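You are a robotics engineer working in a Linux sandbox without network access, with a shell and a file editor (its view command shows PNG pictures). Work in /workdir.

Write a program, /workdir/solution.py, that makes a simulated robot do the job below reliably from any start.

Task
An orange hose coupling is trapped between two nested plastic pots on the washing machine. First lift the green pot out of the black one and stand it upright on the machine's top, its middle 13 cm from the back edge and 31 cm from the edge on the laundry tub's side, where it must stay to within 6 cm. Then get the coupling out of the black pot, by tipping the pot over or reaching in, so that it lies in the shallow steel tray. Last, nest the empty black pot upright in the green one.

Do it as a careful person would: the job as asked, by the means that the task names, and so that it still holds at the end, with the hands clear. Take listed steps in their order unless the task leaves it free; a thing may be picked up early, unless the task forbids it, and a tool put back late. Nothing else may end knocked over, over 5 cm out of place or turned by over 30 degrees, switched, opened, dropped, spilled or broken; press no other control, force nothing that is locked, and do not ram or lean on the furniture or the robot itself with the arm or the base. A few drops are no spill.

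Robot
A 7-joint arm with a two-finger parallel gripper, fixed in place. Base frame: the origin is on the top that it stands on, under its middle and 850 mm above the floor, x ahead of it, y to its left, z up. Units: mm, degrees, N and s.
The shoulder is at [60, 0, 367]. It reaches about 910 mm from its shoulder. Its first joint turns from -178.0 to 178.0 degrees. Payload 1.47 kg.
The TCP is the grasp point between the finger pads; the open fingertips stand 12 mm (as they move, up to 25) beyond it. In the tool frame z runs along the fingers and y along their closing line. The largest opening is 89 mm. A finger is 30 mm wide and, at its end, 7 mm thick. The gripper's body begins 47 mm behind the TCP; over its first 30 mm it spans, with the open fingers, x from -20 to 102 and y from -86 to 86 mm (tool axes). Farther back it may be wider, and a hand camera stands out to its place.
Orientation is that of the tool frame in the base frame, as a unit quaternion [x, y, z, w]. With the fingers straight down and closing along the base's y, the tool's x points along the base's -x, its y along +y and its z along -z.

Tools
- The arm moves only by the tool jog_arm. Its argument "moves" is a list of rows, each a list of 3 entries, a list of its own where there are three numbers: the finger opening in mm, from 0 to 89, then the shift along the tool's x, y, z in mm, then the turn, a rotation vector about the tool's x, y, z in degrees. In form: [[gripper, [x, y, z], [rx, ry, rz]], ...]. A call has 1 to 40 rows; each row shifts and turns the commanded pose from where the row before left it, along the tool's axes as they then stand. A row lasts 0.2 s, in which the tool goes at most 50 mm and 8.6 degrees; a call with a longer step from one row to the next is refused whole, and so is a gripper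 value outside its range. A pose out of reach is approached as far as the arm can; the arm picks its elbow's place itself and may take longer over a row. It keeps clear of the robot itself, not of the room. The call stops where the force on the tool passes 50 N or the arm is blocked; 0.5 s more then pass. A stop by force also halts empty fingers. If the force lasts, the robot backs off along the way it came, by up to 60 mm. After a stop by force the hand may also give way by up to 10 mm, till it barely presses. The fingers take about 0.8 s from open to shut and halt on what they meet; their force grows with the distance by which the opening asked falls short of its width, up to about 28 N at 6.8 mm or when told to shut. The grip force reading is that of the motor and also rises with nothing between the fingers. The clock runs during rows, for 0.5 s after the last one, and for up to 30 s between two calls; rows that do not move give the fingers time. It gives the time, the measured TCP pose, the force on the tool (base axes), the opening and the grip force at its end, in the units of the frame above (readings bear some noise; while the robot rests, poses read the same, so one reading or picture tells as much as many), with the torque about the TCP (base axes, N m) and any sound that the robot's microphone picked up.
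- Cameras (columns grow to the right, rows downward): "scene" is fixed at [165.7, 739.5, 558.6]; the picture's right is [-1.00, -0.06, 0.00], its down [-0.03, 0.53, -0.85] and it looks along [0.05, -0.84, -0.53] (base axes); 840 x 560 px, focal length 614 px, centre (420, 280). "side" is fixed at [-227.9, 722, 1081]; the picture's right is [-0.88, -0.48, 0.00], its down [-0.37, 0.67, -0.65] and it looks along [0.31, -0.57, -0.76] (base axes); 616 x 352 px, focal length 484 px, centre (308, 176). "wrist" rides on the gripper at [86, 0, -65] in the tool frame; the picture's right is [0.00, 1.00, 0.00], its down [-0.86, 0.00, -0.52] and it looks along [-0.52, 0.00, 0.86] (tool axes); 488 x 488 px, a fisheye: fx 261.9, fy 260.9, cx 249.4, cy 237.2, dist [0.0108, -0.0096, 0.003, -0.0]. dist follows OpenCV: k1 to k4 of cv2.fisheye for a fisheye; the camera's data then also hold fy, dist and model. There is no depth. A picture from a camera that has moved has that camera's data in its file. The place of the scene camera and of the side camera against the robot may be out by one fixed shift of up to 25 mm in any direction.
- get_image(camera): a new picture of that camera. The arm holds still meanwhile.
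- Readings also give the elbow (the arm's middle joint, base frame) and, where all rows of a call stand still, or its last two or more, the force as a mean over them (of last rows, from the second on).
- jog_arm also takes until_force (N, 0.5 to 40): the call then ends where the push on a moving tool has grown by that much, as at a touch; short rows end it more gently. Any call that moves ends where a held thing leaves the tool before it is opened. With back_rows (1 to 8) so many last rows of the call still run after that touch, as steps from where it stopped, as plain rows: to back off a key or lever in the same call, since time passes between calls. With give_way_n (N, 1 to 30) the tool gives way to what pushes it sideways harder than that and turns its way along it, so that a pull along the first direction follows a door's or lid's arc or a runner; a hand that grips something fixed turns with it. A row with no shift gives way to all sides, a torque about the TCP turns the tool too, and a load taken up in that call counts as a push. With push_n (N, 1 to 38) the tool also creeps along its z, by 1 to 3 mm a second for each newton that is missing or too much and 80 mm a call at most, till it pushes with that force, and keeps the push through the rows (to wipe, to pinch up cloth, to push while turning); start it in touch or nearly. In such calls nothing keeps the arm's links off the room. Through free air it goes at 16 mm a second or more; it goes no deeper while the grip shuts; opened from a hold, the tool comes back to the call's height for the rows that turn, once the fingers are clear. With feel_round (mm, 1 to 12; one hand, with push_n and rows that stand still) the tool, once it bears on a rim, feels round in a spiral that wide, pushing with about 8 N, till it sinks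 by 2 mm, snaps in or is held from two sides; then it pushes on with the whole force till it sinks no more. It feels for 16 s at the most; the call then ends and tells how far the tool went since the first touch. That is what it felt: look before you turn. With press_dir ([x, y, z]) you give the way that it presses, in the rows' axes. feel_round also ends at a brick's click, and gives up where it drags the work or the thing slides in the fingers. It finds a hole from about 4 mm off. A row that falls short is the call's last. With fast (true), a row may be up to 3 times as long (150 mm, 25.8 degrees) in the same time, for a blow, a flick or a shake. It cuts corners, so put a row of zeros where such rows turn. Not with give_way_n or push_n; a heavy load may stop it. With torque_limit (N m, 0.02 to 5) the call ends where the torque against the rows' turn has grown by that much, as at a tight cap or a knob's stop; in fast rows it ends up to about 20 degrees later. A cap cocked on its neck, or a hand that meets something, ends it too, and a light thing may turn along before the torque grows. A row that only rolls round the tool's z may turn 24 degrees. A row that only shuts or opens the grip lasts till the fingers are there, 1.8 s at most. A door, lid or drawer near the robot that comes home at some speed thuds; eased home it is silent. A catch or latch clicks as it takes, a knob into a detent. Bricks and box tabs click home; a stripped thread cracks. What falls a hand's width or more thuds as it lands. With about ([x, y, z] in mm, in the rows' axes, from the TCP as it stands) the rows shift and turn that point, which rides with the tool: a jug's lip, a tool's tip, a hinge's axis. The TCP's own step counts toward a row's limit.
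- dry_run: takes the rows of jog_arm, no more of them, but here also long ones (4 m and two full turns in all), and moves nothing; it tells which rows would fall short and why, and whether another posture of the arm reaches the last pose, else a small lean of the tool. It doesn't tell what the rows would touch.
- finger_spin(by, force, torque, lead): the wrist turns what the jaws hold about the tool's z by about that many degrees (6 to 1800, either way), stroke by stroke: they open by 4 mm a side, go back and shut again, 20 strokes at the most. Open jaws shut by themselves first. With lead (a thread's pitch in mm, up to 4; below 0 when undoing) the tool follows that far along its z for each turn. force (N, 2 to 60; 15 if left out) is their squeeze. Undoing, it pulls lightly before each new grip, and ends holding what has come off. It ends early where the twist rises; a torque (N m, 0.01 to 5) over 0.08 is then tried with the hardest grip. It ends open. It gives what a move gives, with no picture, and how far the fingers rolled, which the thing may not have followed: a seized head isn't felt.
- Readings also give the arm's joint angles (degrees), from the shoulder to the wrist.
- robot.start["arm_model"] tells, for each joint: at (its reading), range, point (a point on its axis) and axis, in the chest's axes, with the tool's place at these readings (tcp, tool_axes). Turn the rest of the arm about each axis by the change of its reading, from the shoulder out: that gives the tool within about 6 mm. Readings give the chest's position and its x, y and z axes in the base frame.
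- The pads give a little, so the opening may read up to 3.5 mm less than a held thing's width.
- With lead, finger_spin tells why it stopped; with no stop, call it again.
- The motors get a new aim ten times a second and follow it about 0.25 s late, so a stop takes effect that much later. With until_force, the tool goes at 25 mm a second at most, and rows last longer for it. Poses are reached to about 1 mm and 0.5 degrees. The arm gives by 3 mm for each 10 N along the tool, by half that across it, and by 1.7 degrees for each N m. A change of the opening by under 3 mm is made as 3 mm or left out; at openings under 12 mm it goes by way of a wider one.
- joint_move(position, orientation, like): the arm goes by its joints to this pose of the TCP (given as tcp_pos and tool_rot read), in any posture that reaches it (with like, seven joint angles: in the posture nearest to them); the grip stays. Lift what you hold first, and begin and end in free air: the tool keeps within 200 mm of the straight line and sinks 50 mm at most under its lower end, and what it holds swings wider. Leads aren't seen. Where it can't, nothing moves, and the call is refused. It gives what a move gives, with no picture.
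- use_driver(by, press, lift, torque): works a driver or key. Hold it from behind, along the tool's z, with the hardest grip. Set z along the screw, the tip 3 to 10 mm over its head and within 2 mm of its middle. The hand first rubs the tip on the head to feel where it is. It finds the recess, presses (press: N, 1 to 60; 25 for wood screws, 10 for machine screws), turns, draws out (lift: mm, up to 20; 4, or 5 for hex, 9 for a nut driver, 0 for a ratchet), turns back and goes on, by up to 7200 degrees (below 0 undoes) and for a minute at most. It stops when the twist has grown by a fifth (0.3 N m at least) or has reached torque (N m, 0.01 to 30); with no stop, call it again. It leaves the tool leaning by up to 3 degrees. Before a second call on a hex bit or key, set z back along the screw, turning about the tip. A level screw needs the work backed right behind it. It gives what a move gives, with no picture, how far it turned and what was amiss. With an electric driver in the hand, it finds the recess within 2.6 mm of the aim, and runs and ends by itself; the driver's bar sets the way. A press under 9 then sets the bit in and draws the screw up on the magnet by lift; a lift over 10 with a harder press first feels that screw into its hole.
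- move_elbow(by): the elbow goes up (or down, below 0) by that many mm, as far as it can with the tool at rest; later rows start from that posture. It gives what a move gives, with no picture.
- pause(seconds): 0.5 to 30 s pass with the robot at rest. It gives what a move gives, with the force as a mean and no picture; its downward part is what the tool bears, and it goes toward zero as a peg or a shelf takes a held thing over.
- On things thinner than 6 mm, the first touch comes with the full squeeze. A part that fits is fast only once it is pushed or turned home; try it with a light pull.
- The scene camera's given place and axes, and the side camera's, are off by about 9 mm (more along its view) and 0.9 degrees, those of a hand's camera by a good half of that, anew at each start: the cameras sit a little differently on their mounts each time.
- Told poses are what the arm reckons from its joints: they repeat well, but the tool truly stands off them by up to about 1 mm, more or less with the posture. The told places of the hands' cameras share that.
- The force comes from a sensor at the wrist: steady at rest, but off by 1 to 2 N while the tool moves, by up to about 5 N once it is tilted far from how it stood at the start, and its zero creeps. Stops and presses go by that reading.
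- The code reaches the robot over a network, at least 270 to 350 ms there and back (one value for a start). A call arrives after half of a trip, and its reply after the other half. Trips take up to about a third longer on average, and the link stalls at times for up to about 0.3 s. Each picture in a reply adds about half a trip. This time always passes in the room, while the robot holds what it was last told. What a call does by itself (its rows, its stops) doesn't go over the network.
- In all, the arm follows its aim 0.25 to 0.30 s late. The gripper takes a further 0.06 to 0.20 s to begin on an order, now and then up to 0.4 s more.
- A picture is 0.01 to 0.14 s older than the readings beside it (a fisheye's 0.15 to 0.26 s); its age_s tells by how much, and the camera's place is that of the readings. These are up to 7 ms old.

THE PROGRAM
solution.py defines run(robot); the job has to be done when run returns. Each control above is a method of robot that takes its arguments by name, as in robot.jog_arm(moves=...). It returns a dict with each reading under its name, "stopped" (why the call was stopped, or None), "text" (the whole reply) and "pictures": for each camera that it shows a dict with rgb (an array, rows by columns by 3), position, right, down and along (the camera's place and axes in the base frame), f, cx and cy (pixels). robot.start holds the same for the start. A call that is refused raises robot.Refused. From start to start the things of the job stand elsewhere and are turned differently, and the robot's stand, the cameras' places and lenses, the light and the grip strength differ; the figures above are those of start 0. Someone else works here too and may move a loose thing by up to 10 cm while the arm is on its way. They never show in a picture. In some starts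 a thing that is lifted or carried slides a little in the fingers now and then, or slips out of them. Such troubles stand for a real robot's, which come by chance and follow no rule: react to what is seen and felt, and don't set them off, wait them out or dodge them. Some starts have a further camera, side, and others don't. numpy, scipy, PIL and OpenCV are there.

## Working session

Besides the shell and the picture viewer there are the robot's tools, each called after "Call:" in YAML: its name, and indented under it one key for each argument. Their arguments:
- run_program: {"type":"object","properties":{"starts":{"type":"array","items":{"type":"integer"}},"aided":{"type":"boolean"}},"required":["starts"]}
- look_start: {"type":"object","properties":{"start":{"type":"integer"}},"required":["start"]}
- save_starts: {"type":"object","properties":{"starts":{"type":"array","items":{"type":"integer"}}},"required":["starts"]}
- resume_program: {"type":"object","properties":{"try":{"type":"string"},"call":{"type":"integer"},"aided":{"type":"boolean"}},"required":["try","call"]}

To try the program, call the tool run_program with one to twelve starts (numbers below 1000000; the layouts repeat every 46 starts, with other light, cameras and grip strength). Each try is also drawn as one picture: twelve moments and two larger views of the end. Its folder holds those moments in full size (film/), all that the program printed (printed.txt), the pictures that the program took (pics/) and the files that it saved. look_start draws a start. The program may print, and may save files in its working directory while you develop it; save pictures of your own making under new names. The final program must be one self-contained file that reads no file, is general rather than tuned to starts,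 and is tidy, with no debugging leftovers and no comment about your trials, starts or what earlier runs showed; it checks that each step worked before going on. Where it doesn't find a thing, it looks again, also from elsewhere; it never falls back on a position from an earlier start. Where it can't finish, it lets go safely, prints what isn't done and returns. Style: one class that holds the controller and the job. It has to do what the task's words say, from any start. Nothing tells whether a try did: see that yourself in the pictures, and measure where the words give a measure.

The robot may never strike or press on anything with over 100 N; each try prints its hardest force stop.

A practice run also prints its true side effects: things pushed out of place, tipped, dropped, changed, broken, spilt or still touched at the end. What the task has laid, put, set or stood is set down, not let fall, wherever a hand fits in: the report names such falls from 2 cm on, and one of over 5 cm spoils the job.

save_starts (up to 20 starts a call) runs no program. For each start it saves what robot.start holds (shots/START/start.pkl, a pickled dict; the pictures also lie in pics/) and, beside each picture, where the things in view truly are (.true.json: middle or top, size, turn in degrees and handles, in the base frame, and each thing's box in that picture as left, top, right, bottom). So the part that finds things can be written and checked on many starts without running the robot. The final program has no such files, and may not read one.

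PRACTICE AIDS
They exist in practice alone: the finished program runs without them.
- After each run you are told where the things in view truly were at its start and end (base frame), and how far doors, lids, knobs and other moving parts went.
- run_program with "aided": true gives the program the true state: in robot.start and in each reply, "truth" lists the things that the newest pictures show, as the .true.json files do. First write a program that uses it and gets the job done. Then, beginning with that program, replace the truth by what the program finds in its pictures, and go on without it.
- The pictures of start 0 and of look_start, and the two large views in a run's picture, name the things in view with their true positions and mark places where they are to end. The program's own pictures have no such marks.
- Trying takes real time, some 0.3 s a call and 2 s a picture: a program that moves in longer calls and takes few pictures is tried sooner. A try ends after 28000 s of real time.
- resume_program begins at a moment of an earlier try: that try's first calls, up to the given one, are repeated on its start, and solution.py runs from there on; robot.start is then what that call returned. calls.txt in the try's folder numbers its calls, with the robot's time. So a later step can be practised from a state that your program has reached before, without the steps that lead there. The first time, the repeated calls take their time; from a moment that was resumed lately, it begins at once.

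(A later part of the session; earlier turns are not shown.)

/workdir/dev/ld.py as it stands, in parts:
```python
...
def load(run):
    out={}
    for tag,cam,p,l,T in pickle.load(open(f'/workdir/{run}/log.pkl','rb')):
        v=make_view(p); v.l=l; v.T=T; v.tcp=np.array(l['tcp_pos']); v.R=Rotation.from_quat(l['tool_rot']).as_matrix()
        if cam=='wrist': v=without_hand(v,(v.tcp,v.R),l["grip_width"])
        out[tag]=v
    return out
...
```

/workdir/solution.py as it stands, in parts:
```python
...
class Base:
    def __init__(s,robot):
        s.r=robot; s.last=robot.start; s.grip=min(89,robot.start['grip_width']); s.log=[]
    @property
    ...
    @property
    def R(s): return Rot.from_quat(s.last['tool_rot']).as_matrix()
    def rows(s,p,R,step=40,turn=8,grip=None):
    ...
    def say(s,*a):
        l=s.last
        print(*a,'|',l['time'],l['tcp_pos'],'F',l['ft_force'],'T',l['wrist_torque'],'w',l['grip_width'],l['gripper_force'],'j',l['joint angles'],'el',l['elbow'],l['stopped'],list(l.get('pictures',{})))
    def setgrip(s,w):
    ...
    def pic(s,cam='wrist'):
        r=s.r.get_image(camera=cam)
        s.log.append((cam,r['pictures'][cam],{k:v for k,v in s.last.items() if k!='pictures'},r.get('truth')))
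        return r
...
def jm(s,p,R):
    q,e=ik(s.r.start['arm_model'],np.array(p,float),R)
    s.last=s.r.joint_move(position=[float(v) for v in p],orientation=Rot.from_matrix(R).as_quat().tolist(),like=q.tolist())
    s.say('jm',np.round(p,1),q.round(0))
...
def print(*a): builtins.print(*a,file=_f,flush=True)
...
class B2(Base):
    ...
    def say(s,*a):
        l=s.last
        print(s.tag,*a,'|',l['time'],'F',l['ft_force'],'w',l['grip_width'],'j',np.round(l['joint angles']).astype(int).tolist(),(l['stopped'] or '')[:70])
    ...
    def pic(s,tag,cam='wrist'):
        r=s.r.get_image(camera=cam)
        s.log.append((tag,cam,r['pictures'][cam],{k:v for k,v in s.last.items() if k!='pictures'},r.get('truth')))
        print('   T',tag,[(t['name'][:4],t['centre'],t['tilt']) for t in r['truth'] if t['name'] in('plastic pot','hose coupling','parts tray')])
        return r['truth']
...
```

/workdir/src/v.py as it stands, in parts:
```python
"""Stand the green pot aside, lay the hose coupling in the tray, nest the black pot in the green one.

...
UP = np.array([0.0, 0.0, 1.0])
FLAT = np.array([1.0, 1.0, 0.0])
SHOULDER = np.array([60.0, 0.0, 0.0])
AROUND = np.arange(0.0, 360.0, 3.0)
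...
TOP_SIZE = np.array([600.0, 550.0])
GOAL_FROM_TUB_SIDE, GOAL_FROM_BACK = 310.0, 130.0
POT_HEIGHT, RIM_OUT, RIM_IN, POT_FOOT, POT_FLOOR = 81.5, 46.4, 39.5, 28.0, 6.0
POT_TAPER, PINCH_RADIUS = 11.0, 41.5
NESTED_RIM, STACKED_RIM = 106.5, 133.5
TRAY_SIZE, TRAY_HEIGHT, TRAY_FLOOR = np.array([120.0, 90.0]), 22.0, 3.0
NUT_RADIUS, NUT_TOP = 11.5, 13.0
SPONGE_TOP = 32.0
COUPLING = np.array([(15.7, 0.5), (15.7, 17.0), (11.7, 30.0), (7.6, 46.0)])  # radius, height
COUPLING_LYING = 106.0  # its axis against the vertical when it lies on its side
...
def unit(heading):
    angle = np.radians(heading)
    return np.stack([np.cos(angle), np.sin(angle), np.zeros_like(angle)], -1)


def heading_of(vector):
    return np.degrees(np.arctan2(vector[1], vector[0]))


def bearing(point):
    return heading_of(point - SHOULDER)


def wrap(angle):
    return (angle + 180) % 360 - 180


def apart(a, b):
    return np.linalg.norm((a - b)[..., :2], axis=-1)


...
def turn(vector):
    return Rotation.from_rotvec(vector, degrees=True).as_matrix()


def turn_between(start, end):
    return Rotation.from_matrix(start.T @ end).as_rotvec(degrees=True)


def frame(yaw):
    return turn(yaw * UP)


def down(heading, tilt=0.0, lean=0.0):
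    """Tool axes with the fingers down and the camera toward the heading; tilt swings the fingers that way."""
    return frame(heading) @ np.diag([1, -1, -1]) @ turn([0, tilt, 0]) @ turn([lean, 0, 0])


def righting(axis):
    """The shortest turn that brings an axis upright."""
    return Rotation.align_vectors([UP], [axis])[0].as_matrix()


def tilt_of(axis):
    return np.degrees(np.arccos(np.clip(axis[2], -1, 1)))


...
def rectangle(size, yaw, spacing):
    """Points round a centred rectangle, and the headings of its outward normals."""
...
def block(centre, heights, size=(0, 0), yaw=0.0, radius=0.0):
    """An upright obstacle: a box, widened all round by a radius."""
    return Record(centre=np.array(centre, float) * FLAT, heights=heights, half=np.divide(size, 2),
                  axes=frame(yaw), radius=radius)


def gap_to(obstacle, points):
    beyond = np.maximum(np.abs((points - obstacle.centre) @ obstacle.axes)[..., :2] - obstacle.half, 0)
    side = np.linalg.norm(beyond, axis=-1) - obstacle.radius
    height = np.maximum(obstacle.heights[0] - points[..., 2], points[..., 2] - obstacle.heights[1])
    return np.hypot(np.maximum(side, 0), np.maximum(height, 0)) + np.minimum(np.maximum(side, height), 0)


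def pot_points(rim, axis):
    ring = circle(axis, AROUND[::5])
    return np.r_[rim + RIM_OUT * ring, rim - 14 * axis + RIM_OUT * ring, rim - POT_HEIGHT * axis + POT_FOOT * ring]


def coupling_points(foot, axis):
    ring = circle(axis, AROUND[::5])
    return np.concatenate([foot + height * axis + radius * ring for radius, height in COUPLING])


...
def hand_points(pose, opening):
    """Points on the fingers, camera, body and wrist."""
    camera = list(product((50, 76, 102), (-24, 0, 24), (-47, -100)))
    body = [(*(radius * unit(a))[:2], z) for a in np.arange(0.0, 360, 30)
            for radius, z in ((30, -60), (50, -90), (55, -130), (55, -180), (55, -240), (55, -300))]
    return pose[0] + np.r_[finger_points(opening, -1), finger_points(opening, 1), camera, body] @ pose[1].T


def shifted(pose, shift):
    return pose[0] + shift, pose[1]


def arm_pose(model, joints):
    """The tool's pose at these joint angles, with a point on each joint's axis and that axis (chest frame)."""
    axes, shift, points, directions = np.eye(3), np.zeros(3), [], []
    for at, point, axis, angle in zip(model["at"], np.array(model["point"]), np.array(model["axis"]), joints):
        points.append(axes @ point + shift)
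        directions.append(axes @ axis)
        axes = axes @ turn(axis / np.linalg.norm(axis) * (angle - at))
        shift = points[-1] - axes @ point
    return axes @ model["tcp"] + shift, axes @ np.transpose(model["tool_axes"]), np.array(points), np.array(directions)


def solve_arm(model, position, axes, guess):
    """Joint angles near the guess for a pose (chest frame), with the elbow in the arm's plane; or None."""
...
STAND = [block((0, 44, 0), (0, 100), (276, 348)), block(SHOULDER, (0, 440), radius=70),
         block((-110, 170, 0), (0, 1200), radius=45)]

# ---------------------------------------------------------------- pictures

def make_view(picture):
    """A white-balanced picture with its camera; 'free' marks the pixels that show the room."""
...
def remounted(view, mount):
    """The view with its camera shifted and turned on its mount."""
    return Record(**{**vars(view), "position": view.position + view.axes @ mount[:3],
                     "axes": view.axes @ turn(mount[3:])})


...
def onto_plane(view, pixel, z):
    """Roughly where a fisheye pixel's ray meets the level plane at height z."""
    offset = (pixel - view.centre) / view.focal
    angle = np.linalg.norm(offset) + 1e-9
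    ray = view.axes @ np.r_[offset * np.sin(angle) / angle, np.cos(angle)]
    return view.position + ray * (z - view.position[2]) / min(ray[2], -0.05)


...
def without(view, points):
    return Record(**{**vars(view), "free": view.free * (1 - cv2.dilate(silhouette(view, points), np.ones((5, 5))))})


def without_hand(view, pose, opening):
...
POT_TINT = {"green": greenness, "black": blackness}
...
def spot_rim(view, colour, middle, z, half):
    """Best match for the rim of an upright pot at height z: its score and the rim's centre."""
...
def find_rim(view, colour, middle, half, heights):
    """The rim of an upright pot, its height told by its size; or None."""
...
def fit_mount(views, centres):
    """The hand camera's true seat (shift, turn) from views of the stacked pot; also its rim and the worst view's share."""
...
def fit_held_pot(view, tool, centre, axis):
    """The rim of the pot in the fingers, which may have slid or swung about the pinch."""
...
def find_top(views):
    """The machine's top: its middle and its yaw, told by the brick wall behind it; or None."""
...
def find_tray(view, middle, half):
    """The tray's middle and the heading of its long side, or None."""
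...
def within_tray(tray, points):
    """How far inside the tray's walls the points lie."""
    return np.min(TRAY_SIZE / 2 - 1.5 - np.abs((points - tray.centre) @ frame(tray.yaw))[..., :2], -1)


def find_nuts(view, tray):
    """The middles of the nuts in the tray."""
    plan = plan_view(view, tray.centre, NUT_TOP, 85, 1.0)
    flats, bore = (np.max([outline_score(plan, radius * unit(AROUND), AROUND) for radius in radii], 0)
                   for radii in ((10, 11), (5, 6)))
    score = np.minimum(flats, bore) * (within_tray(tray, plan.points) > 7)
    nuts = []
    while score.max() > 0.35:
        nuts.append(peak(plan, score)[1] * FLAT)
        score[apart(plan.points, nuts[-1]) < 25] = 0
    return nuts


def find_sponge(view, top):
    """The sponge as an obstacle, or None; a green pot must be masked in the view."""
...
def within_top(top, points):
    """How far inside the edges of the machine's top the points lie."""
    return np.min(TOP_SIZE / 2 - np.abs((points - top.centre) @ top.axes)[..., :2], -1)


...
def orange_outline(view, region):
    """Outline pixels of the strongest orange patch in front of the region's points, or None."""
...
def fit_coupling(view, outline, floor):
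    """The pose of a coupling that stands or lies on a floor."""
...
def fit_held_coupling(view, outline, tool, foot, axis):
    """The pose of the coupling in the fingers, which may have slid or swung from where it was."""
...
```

View /tmp/a.png

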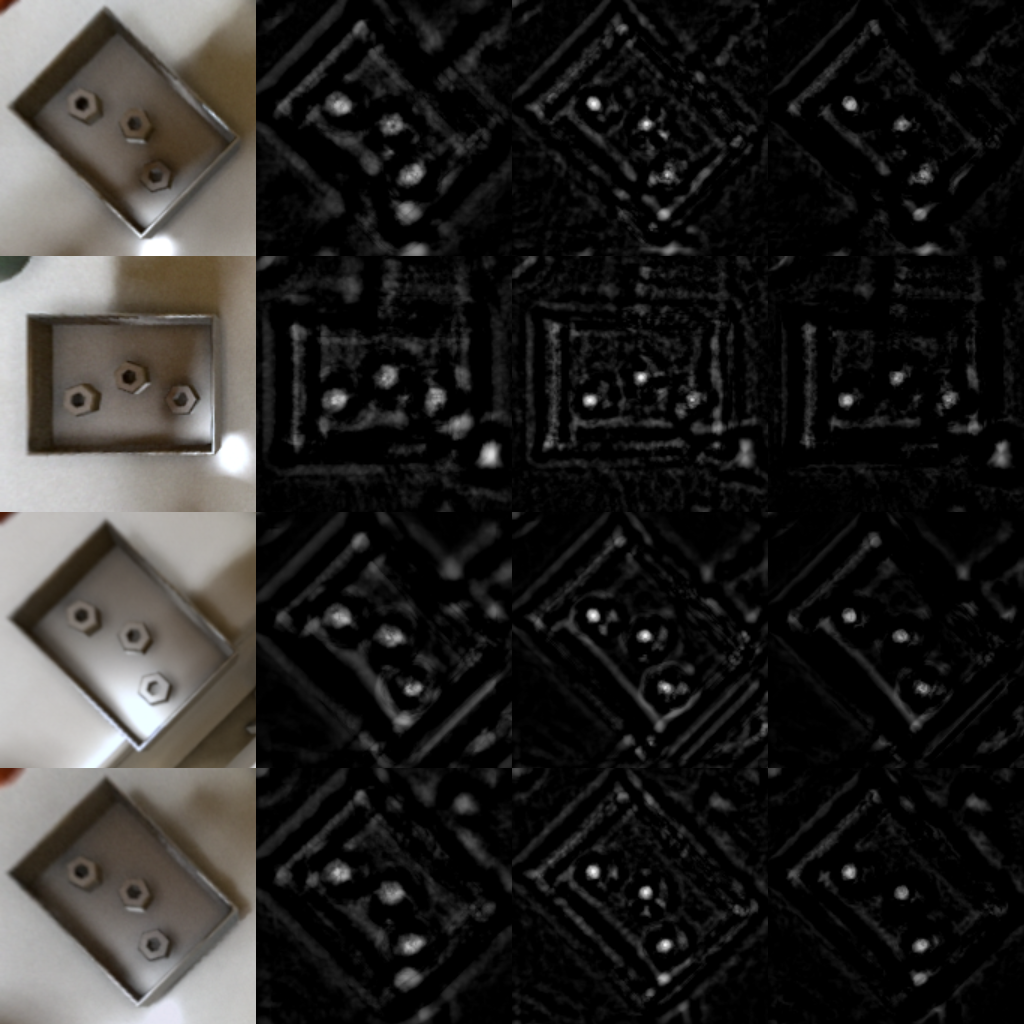

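```bash
cd /workdir && python - <<'E'
s=open('src/b_see.py').read()
s=s.replace('''    score = np.minimum(flats, bore) * (within_tray(tray, plan.points) > 7)
''','''    from_walls = TRAY_SIZE / 2 - np.abs((plan.points - tray.centre) @ frame(tray.yaw))[..., :2]
    score = np.minimum(flats, bore) * (from_walls.min(2) > 10) * (from_walls.max(2) > 20)
''')
open('src/b_see.py','w').write(s)
E
cat > src/c_job.py <<'E'


# ---------------------------------------------------------------- the robot and its job

class PotJob:
    """Controller and job. A step that cannot be finished raises RuntimeError."""

    def __init__(self, robot):
        self.robot = robot
        self.reading = robot.start
        self.aim = self.pose
        self.opening = min(89.0, robot.start["grip_width"])
        self.mount = np.zeros(6)
        self.top = self.tray = self.sponge = self.coupling = None
        self.rims = {}
        self.held = None
        self.overviews = []

    def run(self):
        steps = [("find the pots and the machine's top", self.survey),
                 ("stand the green pot at its place", self.stand_green_pot),
                 ("lay the coupling in the tray", self.lay_coupling),
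                 ("nest the black pot in the green one", self.nest_black_pot)]
        for done, (_, step) in enumerate(steps):
            try:
                step()
            except (RuntimeError, self.robot.Refused) as trouble:
                self.let_go()
                print(f"Stopped: {trouble}. Not done: " + "; ".join(name for name, _ in steps[done:]) + ".")
                return
        print("Done: the coupling lies in the tray and the black pot is nested in the green one.")

    # ------------------------------------------------------------ moving

    @property
    def pose(self):
        return np.array(self.reading["tcp_pos"], float), Rotation.from_quat(self.reading["tool_rot"]).as_matrix()

    def follow(self, poses, step=40.0, **guard):
        """Jog straight from pose to pose; True if the last was reached."""
        rows, (position, axes) = [], self.aim
        for goal, goal_axes in poses:
            swing = turn_between(axes, goal_axes)
            count = int(max(1, np.ceil(np.linalg.norm(goal - position) / step), np.ceil(np.linalg.norm(swing) / 8)))
            for i in range(count):
                shift = (goal - position) / count @ axes @ turn(swing * i / count)
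                rows.append([float(self.opening), shift.tolist(), (swing / count).tolist()])
            position, axes = goal, goal_axes
        for start in range(0, len(rows), 40):
            self.reading = self.robot.jog_arm(moves=rows[start:start + 40], **guard)
            if self.reading["stopped"]:
                break
        arrived = (not self.reading["stopped"] and np.linalg.norm(self.pose[0] - position) < 5
                   and np.linalg.norm(turn_between(self.pose[1], axes)) < 3)
        self.aim = (position, axes) if arrived else self.pose
        return arrived

    def touch(self, pose, force, step=2.5):
        """Creep toward a pose until something resists; returns how far short of it the tool stopped."""
        self.follow([pose], step, until_force=force)
        return np.linalg.norm(self.pose[0] - pose[0])

    def rise_to(self, z, step=40.0):
        return self.aim[0][2] >= z or self.follow([(np.r_[self.aim[0][:2], z], self.aim[1])], step)

    def arc_to(self, pose, step=40.0, twist=None):
        """Jog round the robot's column to a pose; twist is the camera's heading against the arm's at the outset."""
        ends = []
        for position, axes in (self.aim, pose):
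            heading = heading_of(axes[:, 1]) + 90
            ends.append(np.r_[bearing(position), apart(position, SHOULDER), position[2],
                              wrap(heading - bearing(position)), turn_between(down(heading), axes)])
        if twist is not None:
            ends[0][3] = twist + wrap(ends[0][3] - twist)
        count = int(np.abs(ends[1] - ends[0])[[0, 3]].max() // 7) + 1
        return self.follow([(SHOULDER + unit(way) * radius + z * UP, down(way + spin) @ turn(slant))
                            for way, radius, z, spin, *slant in np.linspace(*ends, count + 1)[1:]], step)

    def posture(self, pose):
        """Joint angles for a pose, well inside their ranges and with the wrist little twisted; or None."""
        model, way = self.robot.start["arm_model"], bearing(pose[0])
        twist = wrap(heading_of(pose[1][:, 1]) + 90 - way)
        guess = [way, -15, 0, 140, 0, 50, -twist]
        if pose[1][2, 0] > 0.6:
            guess = [way - twist / 2, 10, 0, 140, -twist, -60, 0]
        chest = np.array(self.robot.start["chest axes"])
        joints = solve_arm(model, chest @ (pose[0] - self.robot.start["chest position"]), chest @ pose[1], guess)
        low, high = np.transpose(model["range"])
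        if joints is None or np.any(joints < low + 5) or np.any(joints > high - 5):
            return None
        return joints if max(abs(joints[4]), abs(joints[6])) < 110 else None

    def swing_to(self, pose):
        """Go to a pose by the joints, which also sets the arm's posture right."""
        joints = self.posture(pose)
        if joints is None:
            return False
        self.reading = self.robot.joint_move(position=pose[0].tolist(), like=joints.tolist(),
                                             orientation=Rotation.from_matrix(pose[1]).as_quat().tolist())
        arrived = not self.reading["stopped"] and np.linalg.norm(self.pose[0] - pose[0]) < 5
        self.aim = pose if arrived else self.pose
        return arrived

    def travel(self, pose, step=40.0):
        """Go to a pose through free air, over whatever stands between; True if it was reached."""
        flipped = pose[1][2, 0] > 0.6, self.aim[1][2, 0] > 0.6
        if flipped[0] != flipped[1]:
            above = np.r_[pose[0][:2], max(pose[0][2], 180)], pose[1]
            return self.rise_to(180, step) and self.swing_to(above) and self.follow([pose], step)
        z = self.cruise_height(pose)
        above = np.r_[pose[0][:2], max(pose[0][2], z)], pose[1]
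        if not self.rise_to(z, step):
            return False
        if not self.arc_to(above, step) and (self.dropped() or not self.swing_to(above)):
            return False
        return pose[0][2] >= z or self.follow([pose], step)

    def cruise_height(self, pose):
        """A TCP height at which the hand and its load pass over the things near the way to a pose."""
        hang = 30.0 if self.held is None else max(30.0, -(self.held.points @ self.aim[1].T)[:, 2].min())
        way = np.linspace(self.aim[0], pose[0], 12)
        near = [rim[2] for rim in self.rims.values() if apart(way, rim).min() < 160]
        return max([SPONGE_TOP] + near) + hang + 22

    def set_opening(self, opening):
        self.opening = opening
        self.reading = self.robot.jog_arm(moves=[[float(opening), [0, 0, 0], [0, 0, 0]]] * 2)

    def grasp(self, widths, name, points, **more):
        """Shut the fingers; if the width is that of the thing, note its points and pose in the tool's frame."""
        before = self.opening
        self.set_opening(0)
        if not widths[0] < self.reading["grip_width"] < widths[1]:
            self.set_opening(before)
            return False
        self.held = Record(name=name)
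        self.note_hold(points, **more)
        return True

    def note_hold(self, points, origin, axis):
        position, axes = self.pose
        vars(self.held).update(points=(points - position) @ axes, origin=(origin - position) @ axes, axis=axis @ axes)

    def held_pose(self, pose=None):
        """Where the held thing's origin (a pot's rim, the coupling's foot) and axis are, with the tool at a pose."""
        position, axes = pose or self.pose
        return position + axes @ self.held.origin, axes @ self.held.axis

    def dropped(self):
        """True, once, if what was held has left the fingers."""
        if self.held is None or self.reading["grip_width"] > (2.0 if self.held.name in POT_TINT else 10.0):
            return False
        self.held = None
        return True

    def release(self, opening, retreat):
        self.set_opening(opening)
        self.held = None
        self.follow([shifted(self.aim, retreat)], 15)

    def let_go(self):
        """Set down whatever is held where it is, and raise the hand."""
        self.dropped()
        if self.held is not None:
            lowest = (self.pose[0] + self.held.points @ self.pose[1].T)[:, 2].min()
            self.touch(shifted(self.aim, -(lowest + 5) * UP), 3)
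            self.release(self.reading["grip_width"] + 16, -40 * self.aim[1][:, 2])
        self.rise_to(190)

    # ------------------------------------------------------------ room to move

    def obstacles(self, skip=()):
        found = {name: block(rim, (0, rim[2]), radius=RIM_OUT) for name, rim in self.rims.items()}
        if self.tray:
            found["tray"] = block(self.tray.centre, (0, TRAY_HEIGHT), TRAY_SIZE, self.tray.yaw)
        if self.sponge:
            found["sponge"] = self.sponge
        if self.top:
            back = self.top.centre + self.top.axes[:, 1] * TOP_SIZE[1] / 2
            found["wall"] = block(back + 100 * self.top.axes[:, 1], (0, 2000), (3000, 200), self.top.yaw)
            found["towel"] = block(back + 130 * self.top.axes[:, 0], (325, 590), (360, 140), self.top.yaw)
        return STAND + [obstacle for name, obstacle in found.items() if name not in skip]

    def clearance(self, points, skip=()):
        return min(gap_to(obstacle, points).min() for obstacle in self.obstacles(skip))

    def choose(self, options, opening, skip=(), wanted=15.0):
        """The cheapest of these (cost, pose) options that the arm reaches with room for the hand; or None."""
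        ranked = []
        for cost, pose in options:
            points = hand_points(pose, opening)
            room = min(self.clearance(points, skip), points[:, 2].min() + 10)
            if room > 1:
                ranked.append((cost + 8 * max(0, wanted - room), pose))
        return next((pose for _, pose in sorted(ranked, key=first) if self.posture(pose) is not None), None)

    def headings(self, point):
        """Camera headings for work at a point, each with the cost of turning the wrist there."""
        now = heading_of(self.aim[1][:, 1]) + 90
        return [(0.3 * abs(twist) + 0.1 * abs(wrap(bearing(point) + twist - now)), bearing(point) + twist)
                for twist in np.arange(-90.0, 91, 15)]

    # ------------------------------------------------------------ looking

    def look(self):
        picture = self.robot.get_image(camera="wrist")["pictures"]["wrist"]
        view = without_hand(remounted(make_view(picture), self.mount), self.pose, self.reading["grip_width"])
        if self.held is not None:
            view.unmasked = view
            view = without(view, self.pose[0] + self.held.points @ self.pose[1].T)
        return view

    def look_down_on(self, point, z):
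        """A view with the camera nearly over a point and the TCP at about height z."""
        options = [(cost + 2 * (80 - back) + lift, (point * FLAT - back * unit(heading) + (z + lift) * UP, down(heading)))
                   for cost, heading in self.headings(point) for back in (80, 60, 30, -20) for lift in (0, 60)]
        pose = self.choose(options, self.opening)
        if pose is not None:
            self.travel(pose)
        return self.look()

    def search(self, find, near, z):
        """Look for a thing over where it was last, then from the overviews, and then from over where it shows."""
        for overview in [None] + self.overviews:
            if overview is not None:
                self.travel(overview)
                found = find(self.look())
                if found is None:
                    continue
                near = found.centre
            for _ in range(3):
                found = find(self.look_down_on(near, z))
                if found is None:
                    break
                if apart(found.centre, near) < 25:
                    return found
                near = found.centre
        return None

    def see_pot(self, view, colour, middle=None, half=330):
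        """Note where an upright pot is, if the view shows it."""
        heights = (POT_HEIGHT, STACKED_RIM if colour == "green" else NESTED_RIM)
        rim = find_rim(view, colour, self.top.centre if middle is None else middle, half, heights)
        if rim is None or not 65 < rim.centre[2] < 150 or within_top(self.top, rim.centre) < 0:
            return None
        self.rims[colour] = rim.centre
        return rim

    def seek_pot(self, colour):
        rim = self.search(lambda view: self.see_pot(view, colour), self.rims[colour], self.rims[colour][2] + 70)
        if rim is None:
            raise RuntimeError(f"the {colour} pot is nowhere to be seen upright")
        return rim.centre

    def see_others(self, view):
        """Note where the tray and the sponge are, if the view shows them."""
        for rim in self.rims.values():
            view = without(view, pot_points(rim, UP))
        self.tray = find_tray(view, self.top.centre, 320) or self.tray
        self.sponge = find_sponge(view, self.top) or self.sponge

    # ------------------------------------------------------------ step 0: where everything is

    def survey(self):
        way = self.leave_start()
        views, stack = [], None
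        for change in (0, -40, 30, -60, 60):
            pose = SHOULDER + 250 * unit(way + change) + 410 * UP, down(way + change)
            if self.top and self.clearance(hand_points(pose, self.opening)) < 15 or not self.travel(pose):
                continue
            self.overviews.append(pose)
            views.append(self.look())
            self.top = find_top(views)
            stack = find_rim(views[-1], "green", SHOULDER, 480, [STACKED_RIM]) or stack
            if len(views) > 1 and self.top and stack:
                break
        else:
            raise RuntimeError("the stacked pots or the machine's edges were not found")
        self.calibrate(stack.centre)
        views = [remounted(view, self.mount) for view in views]
        self.top = find_top(views) or self.top
        for view in views:
            self.see_others(view)

    def leave_start(self):
        """Bring the hand to a good posture over the pots, as the fixed cameras show them; returns their bearing."""
        score, rim = max((spot_rim(make_view(picture), "green", SHOULDER, STACKED_RIM, 480)
                          for picture in self.robot.start["pictures"].values()), key=first)
        way = bearing(rim if score > 0.4 else self.aim[0])
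        if self.aim[0][2] < 300:
            outward = max(0, 220 - apart(self.aim[0], SHOULDER)) * unit(bearing(self.aim[0]))
            self.follow([(self.aim[0] * FLAT + outward + 310 * UP, self.aim[1])])
        pose = SHOULDER + 250 * unit(way) + 410 * UP, down(way)
        self.arc_to(pose, twist=-self.reading["joint angles"][6])
        self.swing_to(pose)
        self.set_opening(89)
        return way

    def calibrate(self, rim):
        """Find how the hand camera really sits, from several views of the green pot's rim."""
        for _ in range(3):
            views, centres = [], []
            for outward, z, twist, tilt in ((0, 330, -65, 0), (0, 215, -65, 0), (40, 225, 0, -25), (0, 215, 65, 0)):
                way = bearing(rim)
                radius = max(apart(rim, SHOULDER) + outward, 240)
                self.travel((SHOULDER + radius * unit(way) + z * UP, down(way + twist, tilt)))
                view = self.look()
                found = find_rim(view, "green", self.top.centre, 330, [STACKED_RIM])
                if found:
                    rim = found.centre
                    self.rims = {"green": np.r_[rim[:2], STACKED_RIM], "black": np.r_[rim[:2], POT_HEIGHT]}
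                    views.append(view)
                    centres.append(rim)
            if len(views) >= 3:
                mount, centre, share = fit_mount(views, centres)
                if share > 0.55:
                    self.mount = mount
                    self.rims = {"green": centre, "black": np.r_[centre[:2], POT_HEIGHT]}
                    return
        raise RuntimeError("the views of the green pot do not agree")

    # ------------------------------------------------------------ the pots

    def pick_pot(self, colour, depth):
        """Pinch a pot's wall, depth below its rim, and lift it a little; True if it is then held."""
        self.set_opening(36)
        for _ in range(4):
            rim = self.rims[colour]
            stacked = [name for name, other in self.rims.items() if apart(other, rim) < 25]
            options = []
            for cost, heading in self.headings(rim):
                axes = down(heading, 0, -POT_TAPER)
                options.append((cost, (rim - PINCH_RADIUS * down(heading)[:, 1] - (25 - depth) * axes[:, 2], axes)))
            pose = self.choose(options, 36, stacked)
            if pose is None or not self.travel(shifted(pose, -55 * pose[1][:, 2])):
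                return False
            if not self.see_pot(self.look(), colour, rim, 130):
                return False
            if np.linalg.norm(self.rims[colour] - rim) < 3:
                break
        else:
            return False
        if self.touch(pose, 6, 5) < 6 and self.grasp((2.5, 16), colour, pot_points(rim, UP), origin=rim, axis=UP):
            self.follow([shifted(self.aim, 15 * UP)], 5)
            return not self.dropped()
        self.follow([shifted(pose, -55 * pose[1][:, 2])], 15)
        return False

    def see_held_pot(self):
        """Look how the pot sits in the fingers; returns the view."""
        view = self.look()
        rim = fit_held_pot(view.unmasked, self.pose[1], *self.held_pose())
        if rim.share > 0.4:
            self.note_hold(pot_points(rim.centre, rim.axis), rim.centre, rim.axis)
        return view

    def pot_pose(self, rim, skip=(), headings=None):
        """The hand's pose that has the held pot upright with its rim at a place, or None."""
        options = []
        for cost, heading in headings or self.headings(rim):
            axes = down(heading, 0, -POT_TAPER)
            axes = righting(axes @ self.held.axis) @ axes
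            options.append((cost, (rim - axes @ self.held.origin, axes)))
        return self.choose(options, 30, skip, wanted=25)

    def carry_pot(self, pose):
        """Carry the held pot to a pose; False if it slipped out."""
        colour = self.held.name
        source = self.rims.pop(colour, None)
        arrived = self.travel(pose, 25)
        if self.dropped() or self.held is None:
            self.rims[colour] = np.r_[self.pose[0][:2], POT_HEIGHT]
            return False
        if not arrived:
            raise RuntimeError(f"the way is barred for the {colour} pot")
        return True

    def set_pot_down(self, pose):
        """Lower the held pot until it stands, near this pose, and let go; False if it met something sooner."""
        colour = self.held.name
        lowest = shifted(pose, -12 * UP)
        if self.touch(lowest, 3) > 25 and not self.dropped() and self.touch(lowest, 4) > 34 and not self.dropped():
            self.follow([shifted(self.aim, 25 * UP)], 10)
            return False
        self.rims[colour] = self.held_pose()[0] if self.held else np.r_[pose[0][:2], POT_HEIGHT]
        self.release(30, -60 * self.aim[1][:, 2])
        return True

    def free_place(self, near, within):
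        """The place nearest to a point where the held pot can stand clear of everything, or None."""
        places = near * FLAT + np.array([r * unit(a) for r in np.arange(0.0, within + 1, 10) for a in AROUND[::10]])
        for place in places[within_top(self.top, places) > 60]:
            if self.clearance(pot_points(place + POT_HEIGHT * UP, UP)) > 12:
                return place + POT_HEIGHT * UP
        return None

    def stand_pot(self, near, within):
        """Stand the held pot on the top, near a point."""
        self.rims.pop(self.held.name, None)
        for _ in range(3):
            rim = self.free_place(near, within)
            pose = None if rim is None else self.pot_pose(rim)
            if pose is None:
                raise RuntimeError("there is no room to stand the pot")
            if not self.carry_pot(shifted(pose, 55 * UP)):
                return
            self.see_others(self.see_held_pot())
            if self.clearance(pot_points(rim, UP)) > 5:
                pose = self.pot_pose(rim, headings=[(0, heading_of(pose[1][:, 1]) + 90)]) or pose
                self.follow([shifted(pose, 25 * UP)], 15)
                if self.set_pot_down(pose):
                    return
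        raise RuntimeError("the pot meets something before it stands")

    @property
    def goal(self):
        return self.top.centre + self.top.axes @ [GOAL_FROM_TUB_SIDE - TOP_SIZE[0] / 2, TOP_SIZE[1] / 2 - GOAL_FROM_BACK, 0]

    def at_goal(self, rim, height):
        return apart(rim, self.goal) < 48 and abs(rim[2] - height) < 8

    def stand_green_pot(self):
        for _ in range(6):
            if self.pick_pot("green", 28):
                if apart(self.held_pose()[0], self.rims["black"]) < 120 or self.rims["green"][2] > 100:
                    self.rims["black"] = np.r_[self.rims["green"][:2], POT_HEIGHT]
                self.stand_pot(self.goal, 40)
            if self.at_goal(self.seek_pot("green"), POT_HEIGHT):
                return
        raise RuntimeError("the green pot would not stay in the fingers or at its place")

    def nest_black_pot(self):
        for _ in range(6):
            rim = self.seek_pot("black")
            if self.at_goal(rim, NESTED_RIM):
                return
            if self.pick_pot("black", 21):
                self.put_in_green_pot()
        raise RuntimeError("the black pot would not go into the green one")

    def put_in_green_pot(self):
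        self.rims.pop("black")
        for _ in range(4):
            green = self.rims["green"]
            pose = self.pot_pose(np.r_[green[:2], NESTED_RIM], ["green"])
            if pose is None:
                raise RuntimeError("there is no room for the hand at the green pot")
            drop = POT_HEIGHT + green[2] - NESTED_RIM
            if not self.carry_pot(shifted(pose, (drop + 22) * UP)):
                return
            seen = self.see_pot(self.see_held_pot(), "green", green, 130)
            if not seen:
                continue
            if apart(seen.centre, green) < 6:
                heading = heading_of(pose[1][:, 1]) + 90
                pose = self.pot_pose(np.r_[seen.centre[:2], NESTED_RIM], ["green"], [(0, heading)]) or pose
                self.follow([shifted(pose, (drop + 20) * UP)], 10)
                if self.set_pot_down(pose):
                    return
        raise RuntimeError("the black pot does not find its way into the green one")

    # ------------------------------------------------------------ the coupling

    def see_coupling(self, view):
        """Note the coupling's pose and what it rests on, if the view shows it."""
        region = self.top.centre + rectangle(TOP_SIZE + 20, self.top.yaw, 50)[0]
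        outline = orange_outline(view, region)
        if outline is None:
            return None
        rough = onto_plane(view, outline.mean(0), 20)
        self.see_pot(view, "black")
        floor, place = 0.0, "top"
        if apart(rough, self.rims["black"]) < 30:
            floor, place = POT_FLOOR, "pot"
        elif self.tray and within_tray(self.tray, rough) > 0:
            floor, place = TRAY_FLOOR, "tray"
        self.coupling = fit_coupling(view, outline, floor)
        self.coupling.place, self.coupling.stands = place, self.coupling.axis[2] > 0.5
        return self.coupling

    def seek_coupling(self, near):
        def find(view):
            self.see_others(view)
            if self.see_coupling(view):
                return self.coupling
            return None

        found = self.search(find, near, 150)
        if found is None:
            raise RuntimeError("the coupling is nowhere to be seen")
        return found

    def lay_coupling(self):
        near = self.rims["black"]
        for _ in range(10):
            coupling = self.seek_coupling(near)
            if coupling.place == "tray" and not coupling.stands:
                return
            if coupling.place == "pot" and not coupling.stands:
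                raise RuntimeError("the coupling has fallen over inside the black pot")
            if not coupling.stands:
                held = self.pick_lying(coupling)
            elif coupling.place != "pot" and self.side_grip(coupling.foot) is not None:
                held = self.pick_from_side(coupling)
            else:
                held = self.pick_by_neck(coupling)
            near = self.coupling.centre
            if held:
                near = self.stand_coupling() if self.held.axis[2] < -0.85 else self.put_in_tray()
        raise RuntimeError("the coupling would not stay in the fingers or in the tray")

    def take_coupling(self, pose, approach, widths):
        """Check from nearby that the coupling is still there, then go in and lift it; True if it is then held."""
        before = self.coupling
        if pose is None or not self.travel(shifted(pose, approach)):
            return False
        now = self.see_coupling(self.look())
        if now is None or apart(now.centre, before.centre) > 10:
            return False
        points = coupling_points(before.foot, before.axis)
        held = self.touch(pose, 5, 4) < 7 and self.grasp(widths, "coupling", points, origin=before.foot, axis=before.axis)
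        self.follow([shifted(self.aim, approach[2] * UP)], 12)
        return held and not self.dropped()

    def pick_by_neck(self, coupling):
        """Take the standing coupling from straight above, reaching into the pot if it is in there."""
        self.set_opening(34)
        place = coupling.foot
        if coupling.place == "pot":
            middle = np.r_[self.rims["black"][:2], POT_FLOOR]
            place = middle + (place - middle) * min(0.5, 3 / max(apart(place, middle), 0.1))
        options = [(cost, (place + 55 * UP, down(heading))) for cost, heading in self.headings(place)]
        return self.take_coupling(self.choose(options, 34, ["black"] * (coupling.place == "pot")), 80 * UP, (13, 31))

    def side_grip(self, foot):
        """The hand's pose that takes the standing coupling's base with the fingers well tilted, or None."""
        options = []
        for twist in (-100, -85, -70, -55, -40, 40, 55, 70, 85, 100):
            axes = down(bearing(foot) + twist, 52)
            options.append((abs(abs(twist) - 60), (foot + 13 * UP + 3 * axes[:, 0] - 24 * axes[:, 2], axes)))
        return self.choose(options, 46, wanted=12)

    def pick_from_side(self, coupling):
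        self.set_opening(46)
        return self.take_coupling(self.side_grip(coupling.foot), 70 * UP, (27, 38))

    def pick_lying(self, coupling):
        self.set_opening(46)
        place = coupling.foot + 11 * coupling.axis
        options = [(abs(wrap(heading - bearing(place))) / 3, (place + 14 * UP, down(heading)))
                   for heading in heading_of(coupling.axis) + np.array([0, 180])]
        return self.take_coupling(self.choose(options, 46, ["tray"]), 80 * UP, (24, 38))

    def stand_coupling(self):
        """Stand the coupling on the top where it can be gripped from the side; returns where it is left."""
        here = self.held_pose()[0] * FLAT
        places = self.top.centre + np.array(list(product(range(-240, 241, 15), range(-220, 221, 15), [0]))) @ self.top.axes.T
        room = np.min([gap_to(obstacle, places + 10 * UP) for obstacle in self.obstacles()], 0)
        cost = apart(places, here) + 4 * np.maximum(0, 75 - room) + np.maximum(0, 100 - within_top(self.top, places))
        usable = (room > 38) & (apart(places, SHOULDER) > 240)
        for place in places[usable][np.argsort(cost[usable])][:80]:
            options = [(cost, (place - down(heading) @ self.held.origin, down(heading))) for cost, heading in self.headings(place)]
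            pose = self.choose(options, 44) if self.side_grip(place) is not None else None
            if pose is not None:
                break
        else:
            raise RuntimeError("there is no room to stand the coupling")
        if self.travel(shifted(pose, 35 * UP), 25):
            self.touch(shifted(pose, -10 * UP), 3)
        if not self.dropped() and self.held is not None and self.held_pose()[0][2] > 26:
            raise RuntimeError("the coupling meets something before it stands")
        self.release(44, 40 * UP)
        return self.pose[0] * FLAT

    def see_held_coupling(self):
        """Look how the coupling sits in the fingers; returns the view."""
        view = self.look()
        foot, axis = self.held_pose()
        outline = orange_outline(view, coupling_points(foot, axis))
        if outline is not None:
            fit = fit_held_coupling(view, outline, self.pose[1], foot, axis)
            if fit.misfit < 1.2 and np.linalg.norm(fit.foot + 20 * fit.axis - foot - 20 * axis) > 5:
                self.note_hold(coupling_points(fit.foot, fit.axis), fit.foot, fit.axis)
        return view

    def tray_pose(self, nuts):
        """The hand's pose that has the held coupling, nearly on its side, on the freest part of the tray's floor."""
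        tray, options = self.tray, []
        edges = tray.centre + np.array(list(product(range(-54, 55, 2), range(-38, 39, 2), [TRAY_FLOOR]))) @ frame(tray.yaw).T
        for side, skew, tilt in product((0, 180), (-12, -6, 0, 6, 12), (-14, 0)):
            axes = down(tray.yaw + side + skew, tilt)
            axis = axes @ self.held.axis
            room = np.full(len(edges), 7.0)
            for along, radius in ((8, 16), (17, 16), (30, 12), (42, 8)):
                middles = edges + along * unit(heading_of(axis))
                room = np.min([room, within_tray(tray, middles) - radius]
                              + [apart(middles, nut) - radius - NUT_RADIUS for nut in nuts], 0)
            room = np.minimum(room, within_tray(tray, edges) - 2)
            best = np.argmax(room - 0.001 * apart(edges, tray.centre))
            under = UP - axis * axis[2]
            foot = edges[best] + COUPLING[0, 0] * under / np.linalg.norm(under)
            position = foot - axes @ self.held.origin
            position[2] = TRAY_FLOOR - (self.held.points @ axes.T)[:, 2].min()
            options.append((abs(COUPLING_LYING - tilt_of(axis)) - 6 * room[best] + 0.1 * abs(skew), (position, axes)))
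        return self.choose(options, 40, ["tray"], wanted=8)

    def put_in_tray(self):
        """Lay the held coupling in the tray; returns where it is left."""
        def find(view):
            self.dropped()
            tray = find_tray(view, self.top.centre, 320)
            if tray:
                self.tray, tray.nuts = tray, find_nuts(view, tray)
            return tray

        for _ in range(3):
            if not self.tray:
                self.search(find, self.top.centre, 150)
            if not self.tray:
                break
            middle = self.tray.centre
            heading = self.tray.yaw + 180 * (abs(wrap(self.tray.yaw - bearing(middle))) > 90)
            self.travel((SHOULDER + max(apart(middle, SHOULDER) - 20, 245) * unit(bearing(middle)) + 140 * UP, down(heading, -10)), 25)
            if self.dropped() or self.held is None:
                return self.pose[0] * FLAT
            if not find(self.see_held_coupling()):
                self.search(find, middle, 150)
            if self.held is None or apart(self.tray.centre, middle) > 30:
                continue
            pose = self.tray_pose(self.tray.nuts)
            if pose is None:
                break
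            if self.follow([shifted(pose, 70 * UP), shifted(pose, 35 * UP)], 20):
                self.touch(shifted(pose, -8 * UP), 2.5)
            if self.dropped() or self.pose[0][2] - pose[0][2] < 16:
                self.release(self.reading["grip_width"] + 7, 50 * UP)
                return self.tray.centre
        raise RuntimeError("the coupling could not be set down in the tray")


def run(robot):
    PotJob(robot).run()
E
cat > dev/hook.py <<'E'


# ---- dev hook
import pickle as _pk, time as _tm, traceback as _tb, sys as _sys
_run=run
def run(robot):
    log=[]; f=open('out.txt','w'); t0=_tm.process_time()
    def who():
        return '<'.join([x.name for x in _tb.extract_stack()[::-1] if x.filename==_run.__code__.co_filename and x.name not in('who','call','run','find','follow','<lambda>','look')][:4])
    class Spy:
        Refused=robot.Refused; start=robot.start; last=robot.start
        def __getattr__(s,name):
            def call(**k):
                try: r=getattr(robot,name)(**k)
                except robot.Refused as e: print('REFUSED',name,who(),e,file=f,flush=True); raise
                if name=='get_image':
                    log.append((f'{len(log)}',k['camera'],r['pictures'][k['camera']],{a:b for a,b in s.last.items() if a!='pictures'},r.get('truth'),who(),job.mount.copy()))
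                    T=[(t['name'][:4],[int(x) for x in t['centre']],t.get('tilt')) for t in r.get('truth') or [] if t['name'] in('plastic pot','hose coupling','parts tray')]
                    print(f'PIC{len(log)-1}',who(),str(T).replace(' ','').replace("'",''),file=f,flush=True)
                else:
                    Spy.last=r; I=lambda a:str([int(round(x)) for x in a]).replace(' ','')
                    print(f"{r['time']:.0f} {name[:3]}",who(),I(r['tcp_pos']),'F'+I(r['ft_force']),f"w{r['grip_width']}",I(r['joint angles']),(r['stopped'] or '')[:60],file=f,flush=True)
                return r
            return call
    job=PotJob(Spy()); job.say=lambda *a:print('  #',*a,file=f,flush=True)
    def wrapm(n,fmt):
        m=getattr(job,n)
        def w(*a,**k):
            r=m(*a,**k)
            if r is not None: job.say(n,fmt(r,*a))
            else: job.say(n,None)
            return r
        setattr(job,n,w)
    R=lambda a:str(np.round(a,1).tolist()).replace(' ','')
    wrapm('see_pot',lambda r,*a:f'{a[1]} {R(r.centre)} {r.share:.2f} {r.score:.2f}')
    wrapm('see_coupling',lambda r,*a:f'{r.place} {R(r.foot+23*r.axis)} stands={r.stands} {r.misfit:.1f}')
    try:
        (DEV if 'DEV' in globals() else PotJob.run)(job)
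    finally:
        job.say('mount',R(job.mount),'top',job.top and (R(job.top.centre),job.top.yaw,round(job.top.score,2)),'cpu',round(_tm.process_time()-t0))
        _pk.dump(log,open('log.pkl','wb'))
E
cat > build.sh <<'E'
#!/bin/bash
cd /workdir
cat src/a_geo.py src/b_see.py src/c_job.py > src/v.py
if [ "$1" = final ]; then cp src/v.py solution.py; else cat src/v.py dev/hook.py $2 > solution.py; fi
python -c "import ast;ast.parse(open('solution.py').read())" && wc -l solution.py
E
chmod +x build.sh; ./build.sh; python - <<'E'
import pickle
S=pickle.load(open('/workdir/shots/0/start.pkl','rb')); print(S.keys(),S['chest position'],S['chest axes'])
E
```

```text
1205 solution.py
dict_keys(['stopped', 'text', 'time', 'tcp_pos', 'tool_rot', 'ft_force', 'wrist_torque', 'grip_width', 'gripper_force', 'joint angles', 'elbow', 'chest position', 'chest axes', 'pictures', 'arm_model']) [0.0, -0.0, 367.0] [[1.0, 0.0002, 0.0], [-0.0002, 1.0, 0.0], [0.0, 0.0, 1.0]]
```

Call:
run_program:
  starts: [0,3]
  aided: true

```text
start 0: the program ran to its end; ended at 189 s after 84 calls; force stops 0; side effects: none; picture: runs/008_start0/film.png
truly, at the start (base frame, mm): plastic pot middle [173.0, 252.0, 93.0], turned -135.0 degrees; washing machine top top [180.0, -67.0, 0.0], turned -135.0 degrees; parts tray middle [300.0, 110.0, 11.0], turned -135.0 degrees; plastic pot middle [172.0, 252.0, 41.0], turned -135.0 degrees; sponge middle [413.0, -3.0, 16.0]; tap spout middle [759.0, 273.0, 280.0], turned to 0.0 degrees (shut 0.0, open 60.0); hex nut middle [304.0, 108.0, 8.0], turned -115.0 degrees; hex nut middle [317.0, 142.0, 8.0], turned -135.0 degrees; hex nut middle [269.0, 94.0, 8.0], turned -95.0 degrees; cold tap middle [770.0, 173.0, 81.0], turned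 to 0.0 degrees (shut 0.0, open 85.0)
truly, at the end (base frame, mm): plastic pot middle [277.0, -174.0, 41.0], turned 137.0 degrees; washing machine top top [180.0, -67.0, 0.0], turned -135.0 degrees; hose coupling middle [236.0, 177.0, 23.0], turned -66.0 degrees; parts tray middle [300.0, 110.0, 11.0], turned -135.0 degrees; plastic pot middle [172.0, 252.0, 41.0], turned -135.0 degrees; hex nut middle [269.0, 94.0, 8.0], turned -95.0 degrees; hex nut middle [304.0, 108.0, 8.0], turned -115.0 degrees; hex nut middle [317.0, 142.0, 8.0], turned -135.0 degrees; sponge middle [413.0, -3.0, 16.0]; washing machine soap drawer middle [172.0, 204.0, -80.0], slid to 0.0 (shut 0.0, open 200.0); washing machine program dial middle [-21.0, 141.0, -73.0], turned to 0.0 degrees (shut 0.0, open 315.0)
truly, parts that move: tap spout turns from 0 (shut) to 60 (open) degrees: 0 at the start, 0 to 0 on the way, 0 at the end; cold tap turns from 0 (shut) to 85 (open) degrees: 0 at the start, 0 to 0 on the way, 0 at the end; washing machine soap drawer slides from 0 (shut) to 200 (open) mm: 0 at the start, 0 to 0 on the way, 0 at the end; washing machine program dial turns from 0 (shut) to 315 (open) degrees: 0 at the start, 0 to 0 on the way, 0 at the end
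Stopped: the coupling would not stay in the fingers or in the tray. Not done: lay the coupling in the tray; nest the black pot in the green one.

start 3: the program ran to its end; ended at 174 s after 65 calls; force stops 0; side effects: none; picture: runs/008_start3/film.png
truly, at the start (base frame, mm): plastic pot middle [200.0, 242.0, 93.0], turned -135.0 degrees; washing machine top top [216.0, 39.0, 0.0], turned -135.0 degrees; parts tray middle [327.0, 101.0, 11.0], turned -135.0 degrees; plastic pot middle [200.0, 243.0, 41.0], turned -135.0 degrees; hand towel middle [245.0, -236.0, 447.0], its own corners [[330.0, -160.0, 334.0], [159.0, -301.0, 339.0], [174.0, -317.0, 332.0], [331.0, -166.0, 338.0]], 6% lying open; sponge middle [441.0, -12.0, 16.0]; hex nut middle [297.0, 85.0, 8.0], turned -95.0 degrees; hex nut middle [332.0, 98.0, 8.0], turned -115.0 degrees; hex nut middle [345.0, 133.0, 8.0], turned -135.0 degrees
truly, at the end (base frame, mm): plastic pot middle [304.0, -71.0, 41.0], turned 148.0 degrees; washing machine top top [216.0, 39.0, 0.0], turned -135.0 degrees; hose coupling middle [318.0, 247.0, 23.0], turned -106.0 degrees; parts tray middle [327.0, 101.0, 11.0], turned -135.0 degrees; plastic pot middle [198.0, 244.0, 41.0], turned -134.0 degrees; hex nut middle [345.0, 133.0, 8.0], turned -135.0 degrees; hex nut middle [332.0, 98.0, 8.0], turned -115.0 degrees; hex nut middle [297.0, 85.0, 8.0], turned -95.0 degrees; washing machine soap drawer middle [207.0, 310.0, -80.0], slid to 0.0 (shut 0.0, open 200.0); sponge middle [441.0, -12.0, 16.0]; washing machine program dial middle [15.0, 247.0, -73.0], turned to 0.0 degrees (shut 0.0, open 315.0)
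truly, parts that move: washing machine soap drawer slides from 0 (shut) to 200 (open) mm: 0 at the start, 0 to 0 on the way, 0 at the end; washing machine program dial turns from 0 (shut) to 315 (open) degrees: 0 at the start, 0 to 0 on the way, 0 at the end; washing machine power button slides from 0 (shut) to 2 (open) mm: -0 at the start, -0 to -0 on the way, -0 at the end; washing machine start button slides from 0 (shut) to 2 (open) mm: -0 at the start, -0 to -0 on the way, -0 at the end
Stopped: it found no way there; nothing moved. Not done: lay the coupling in the tray; nest the black pot in the green one.
```

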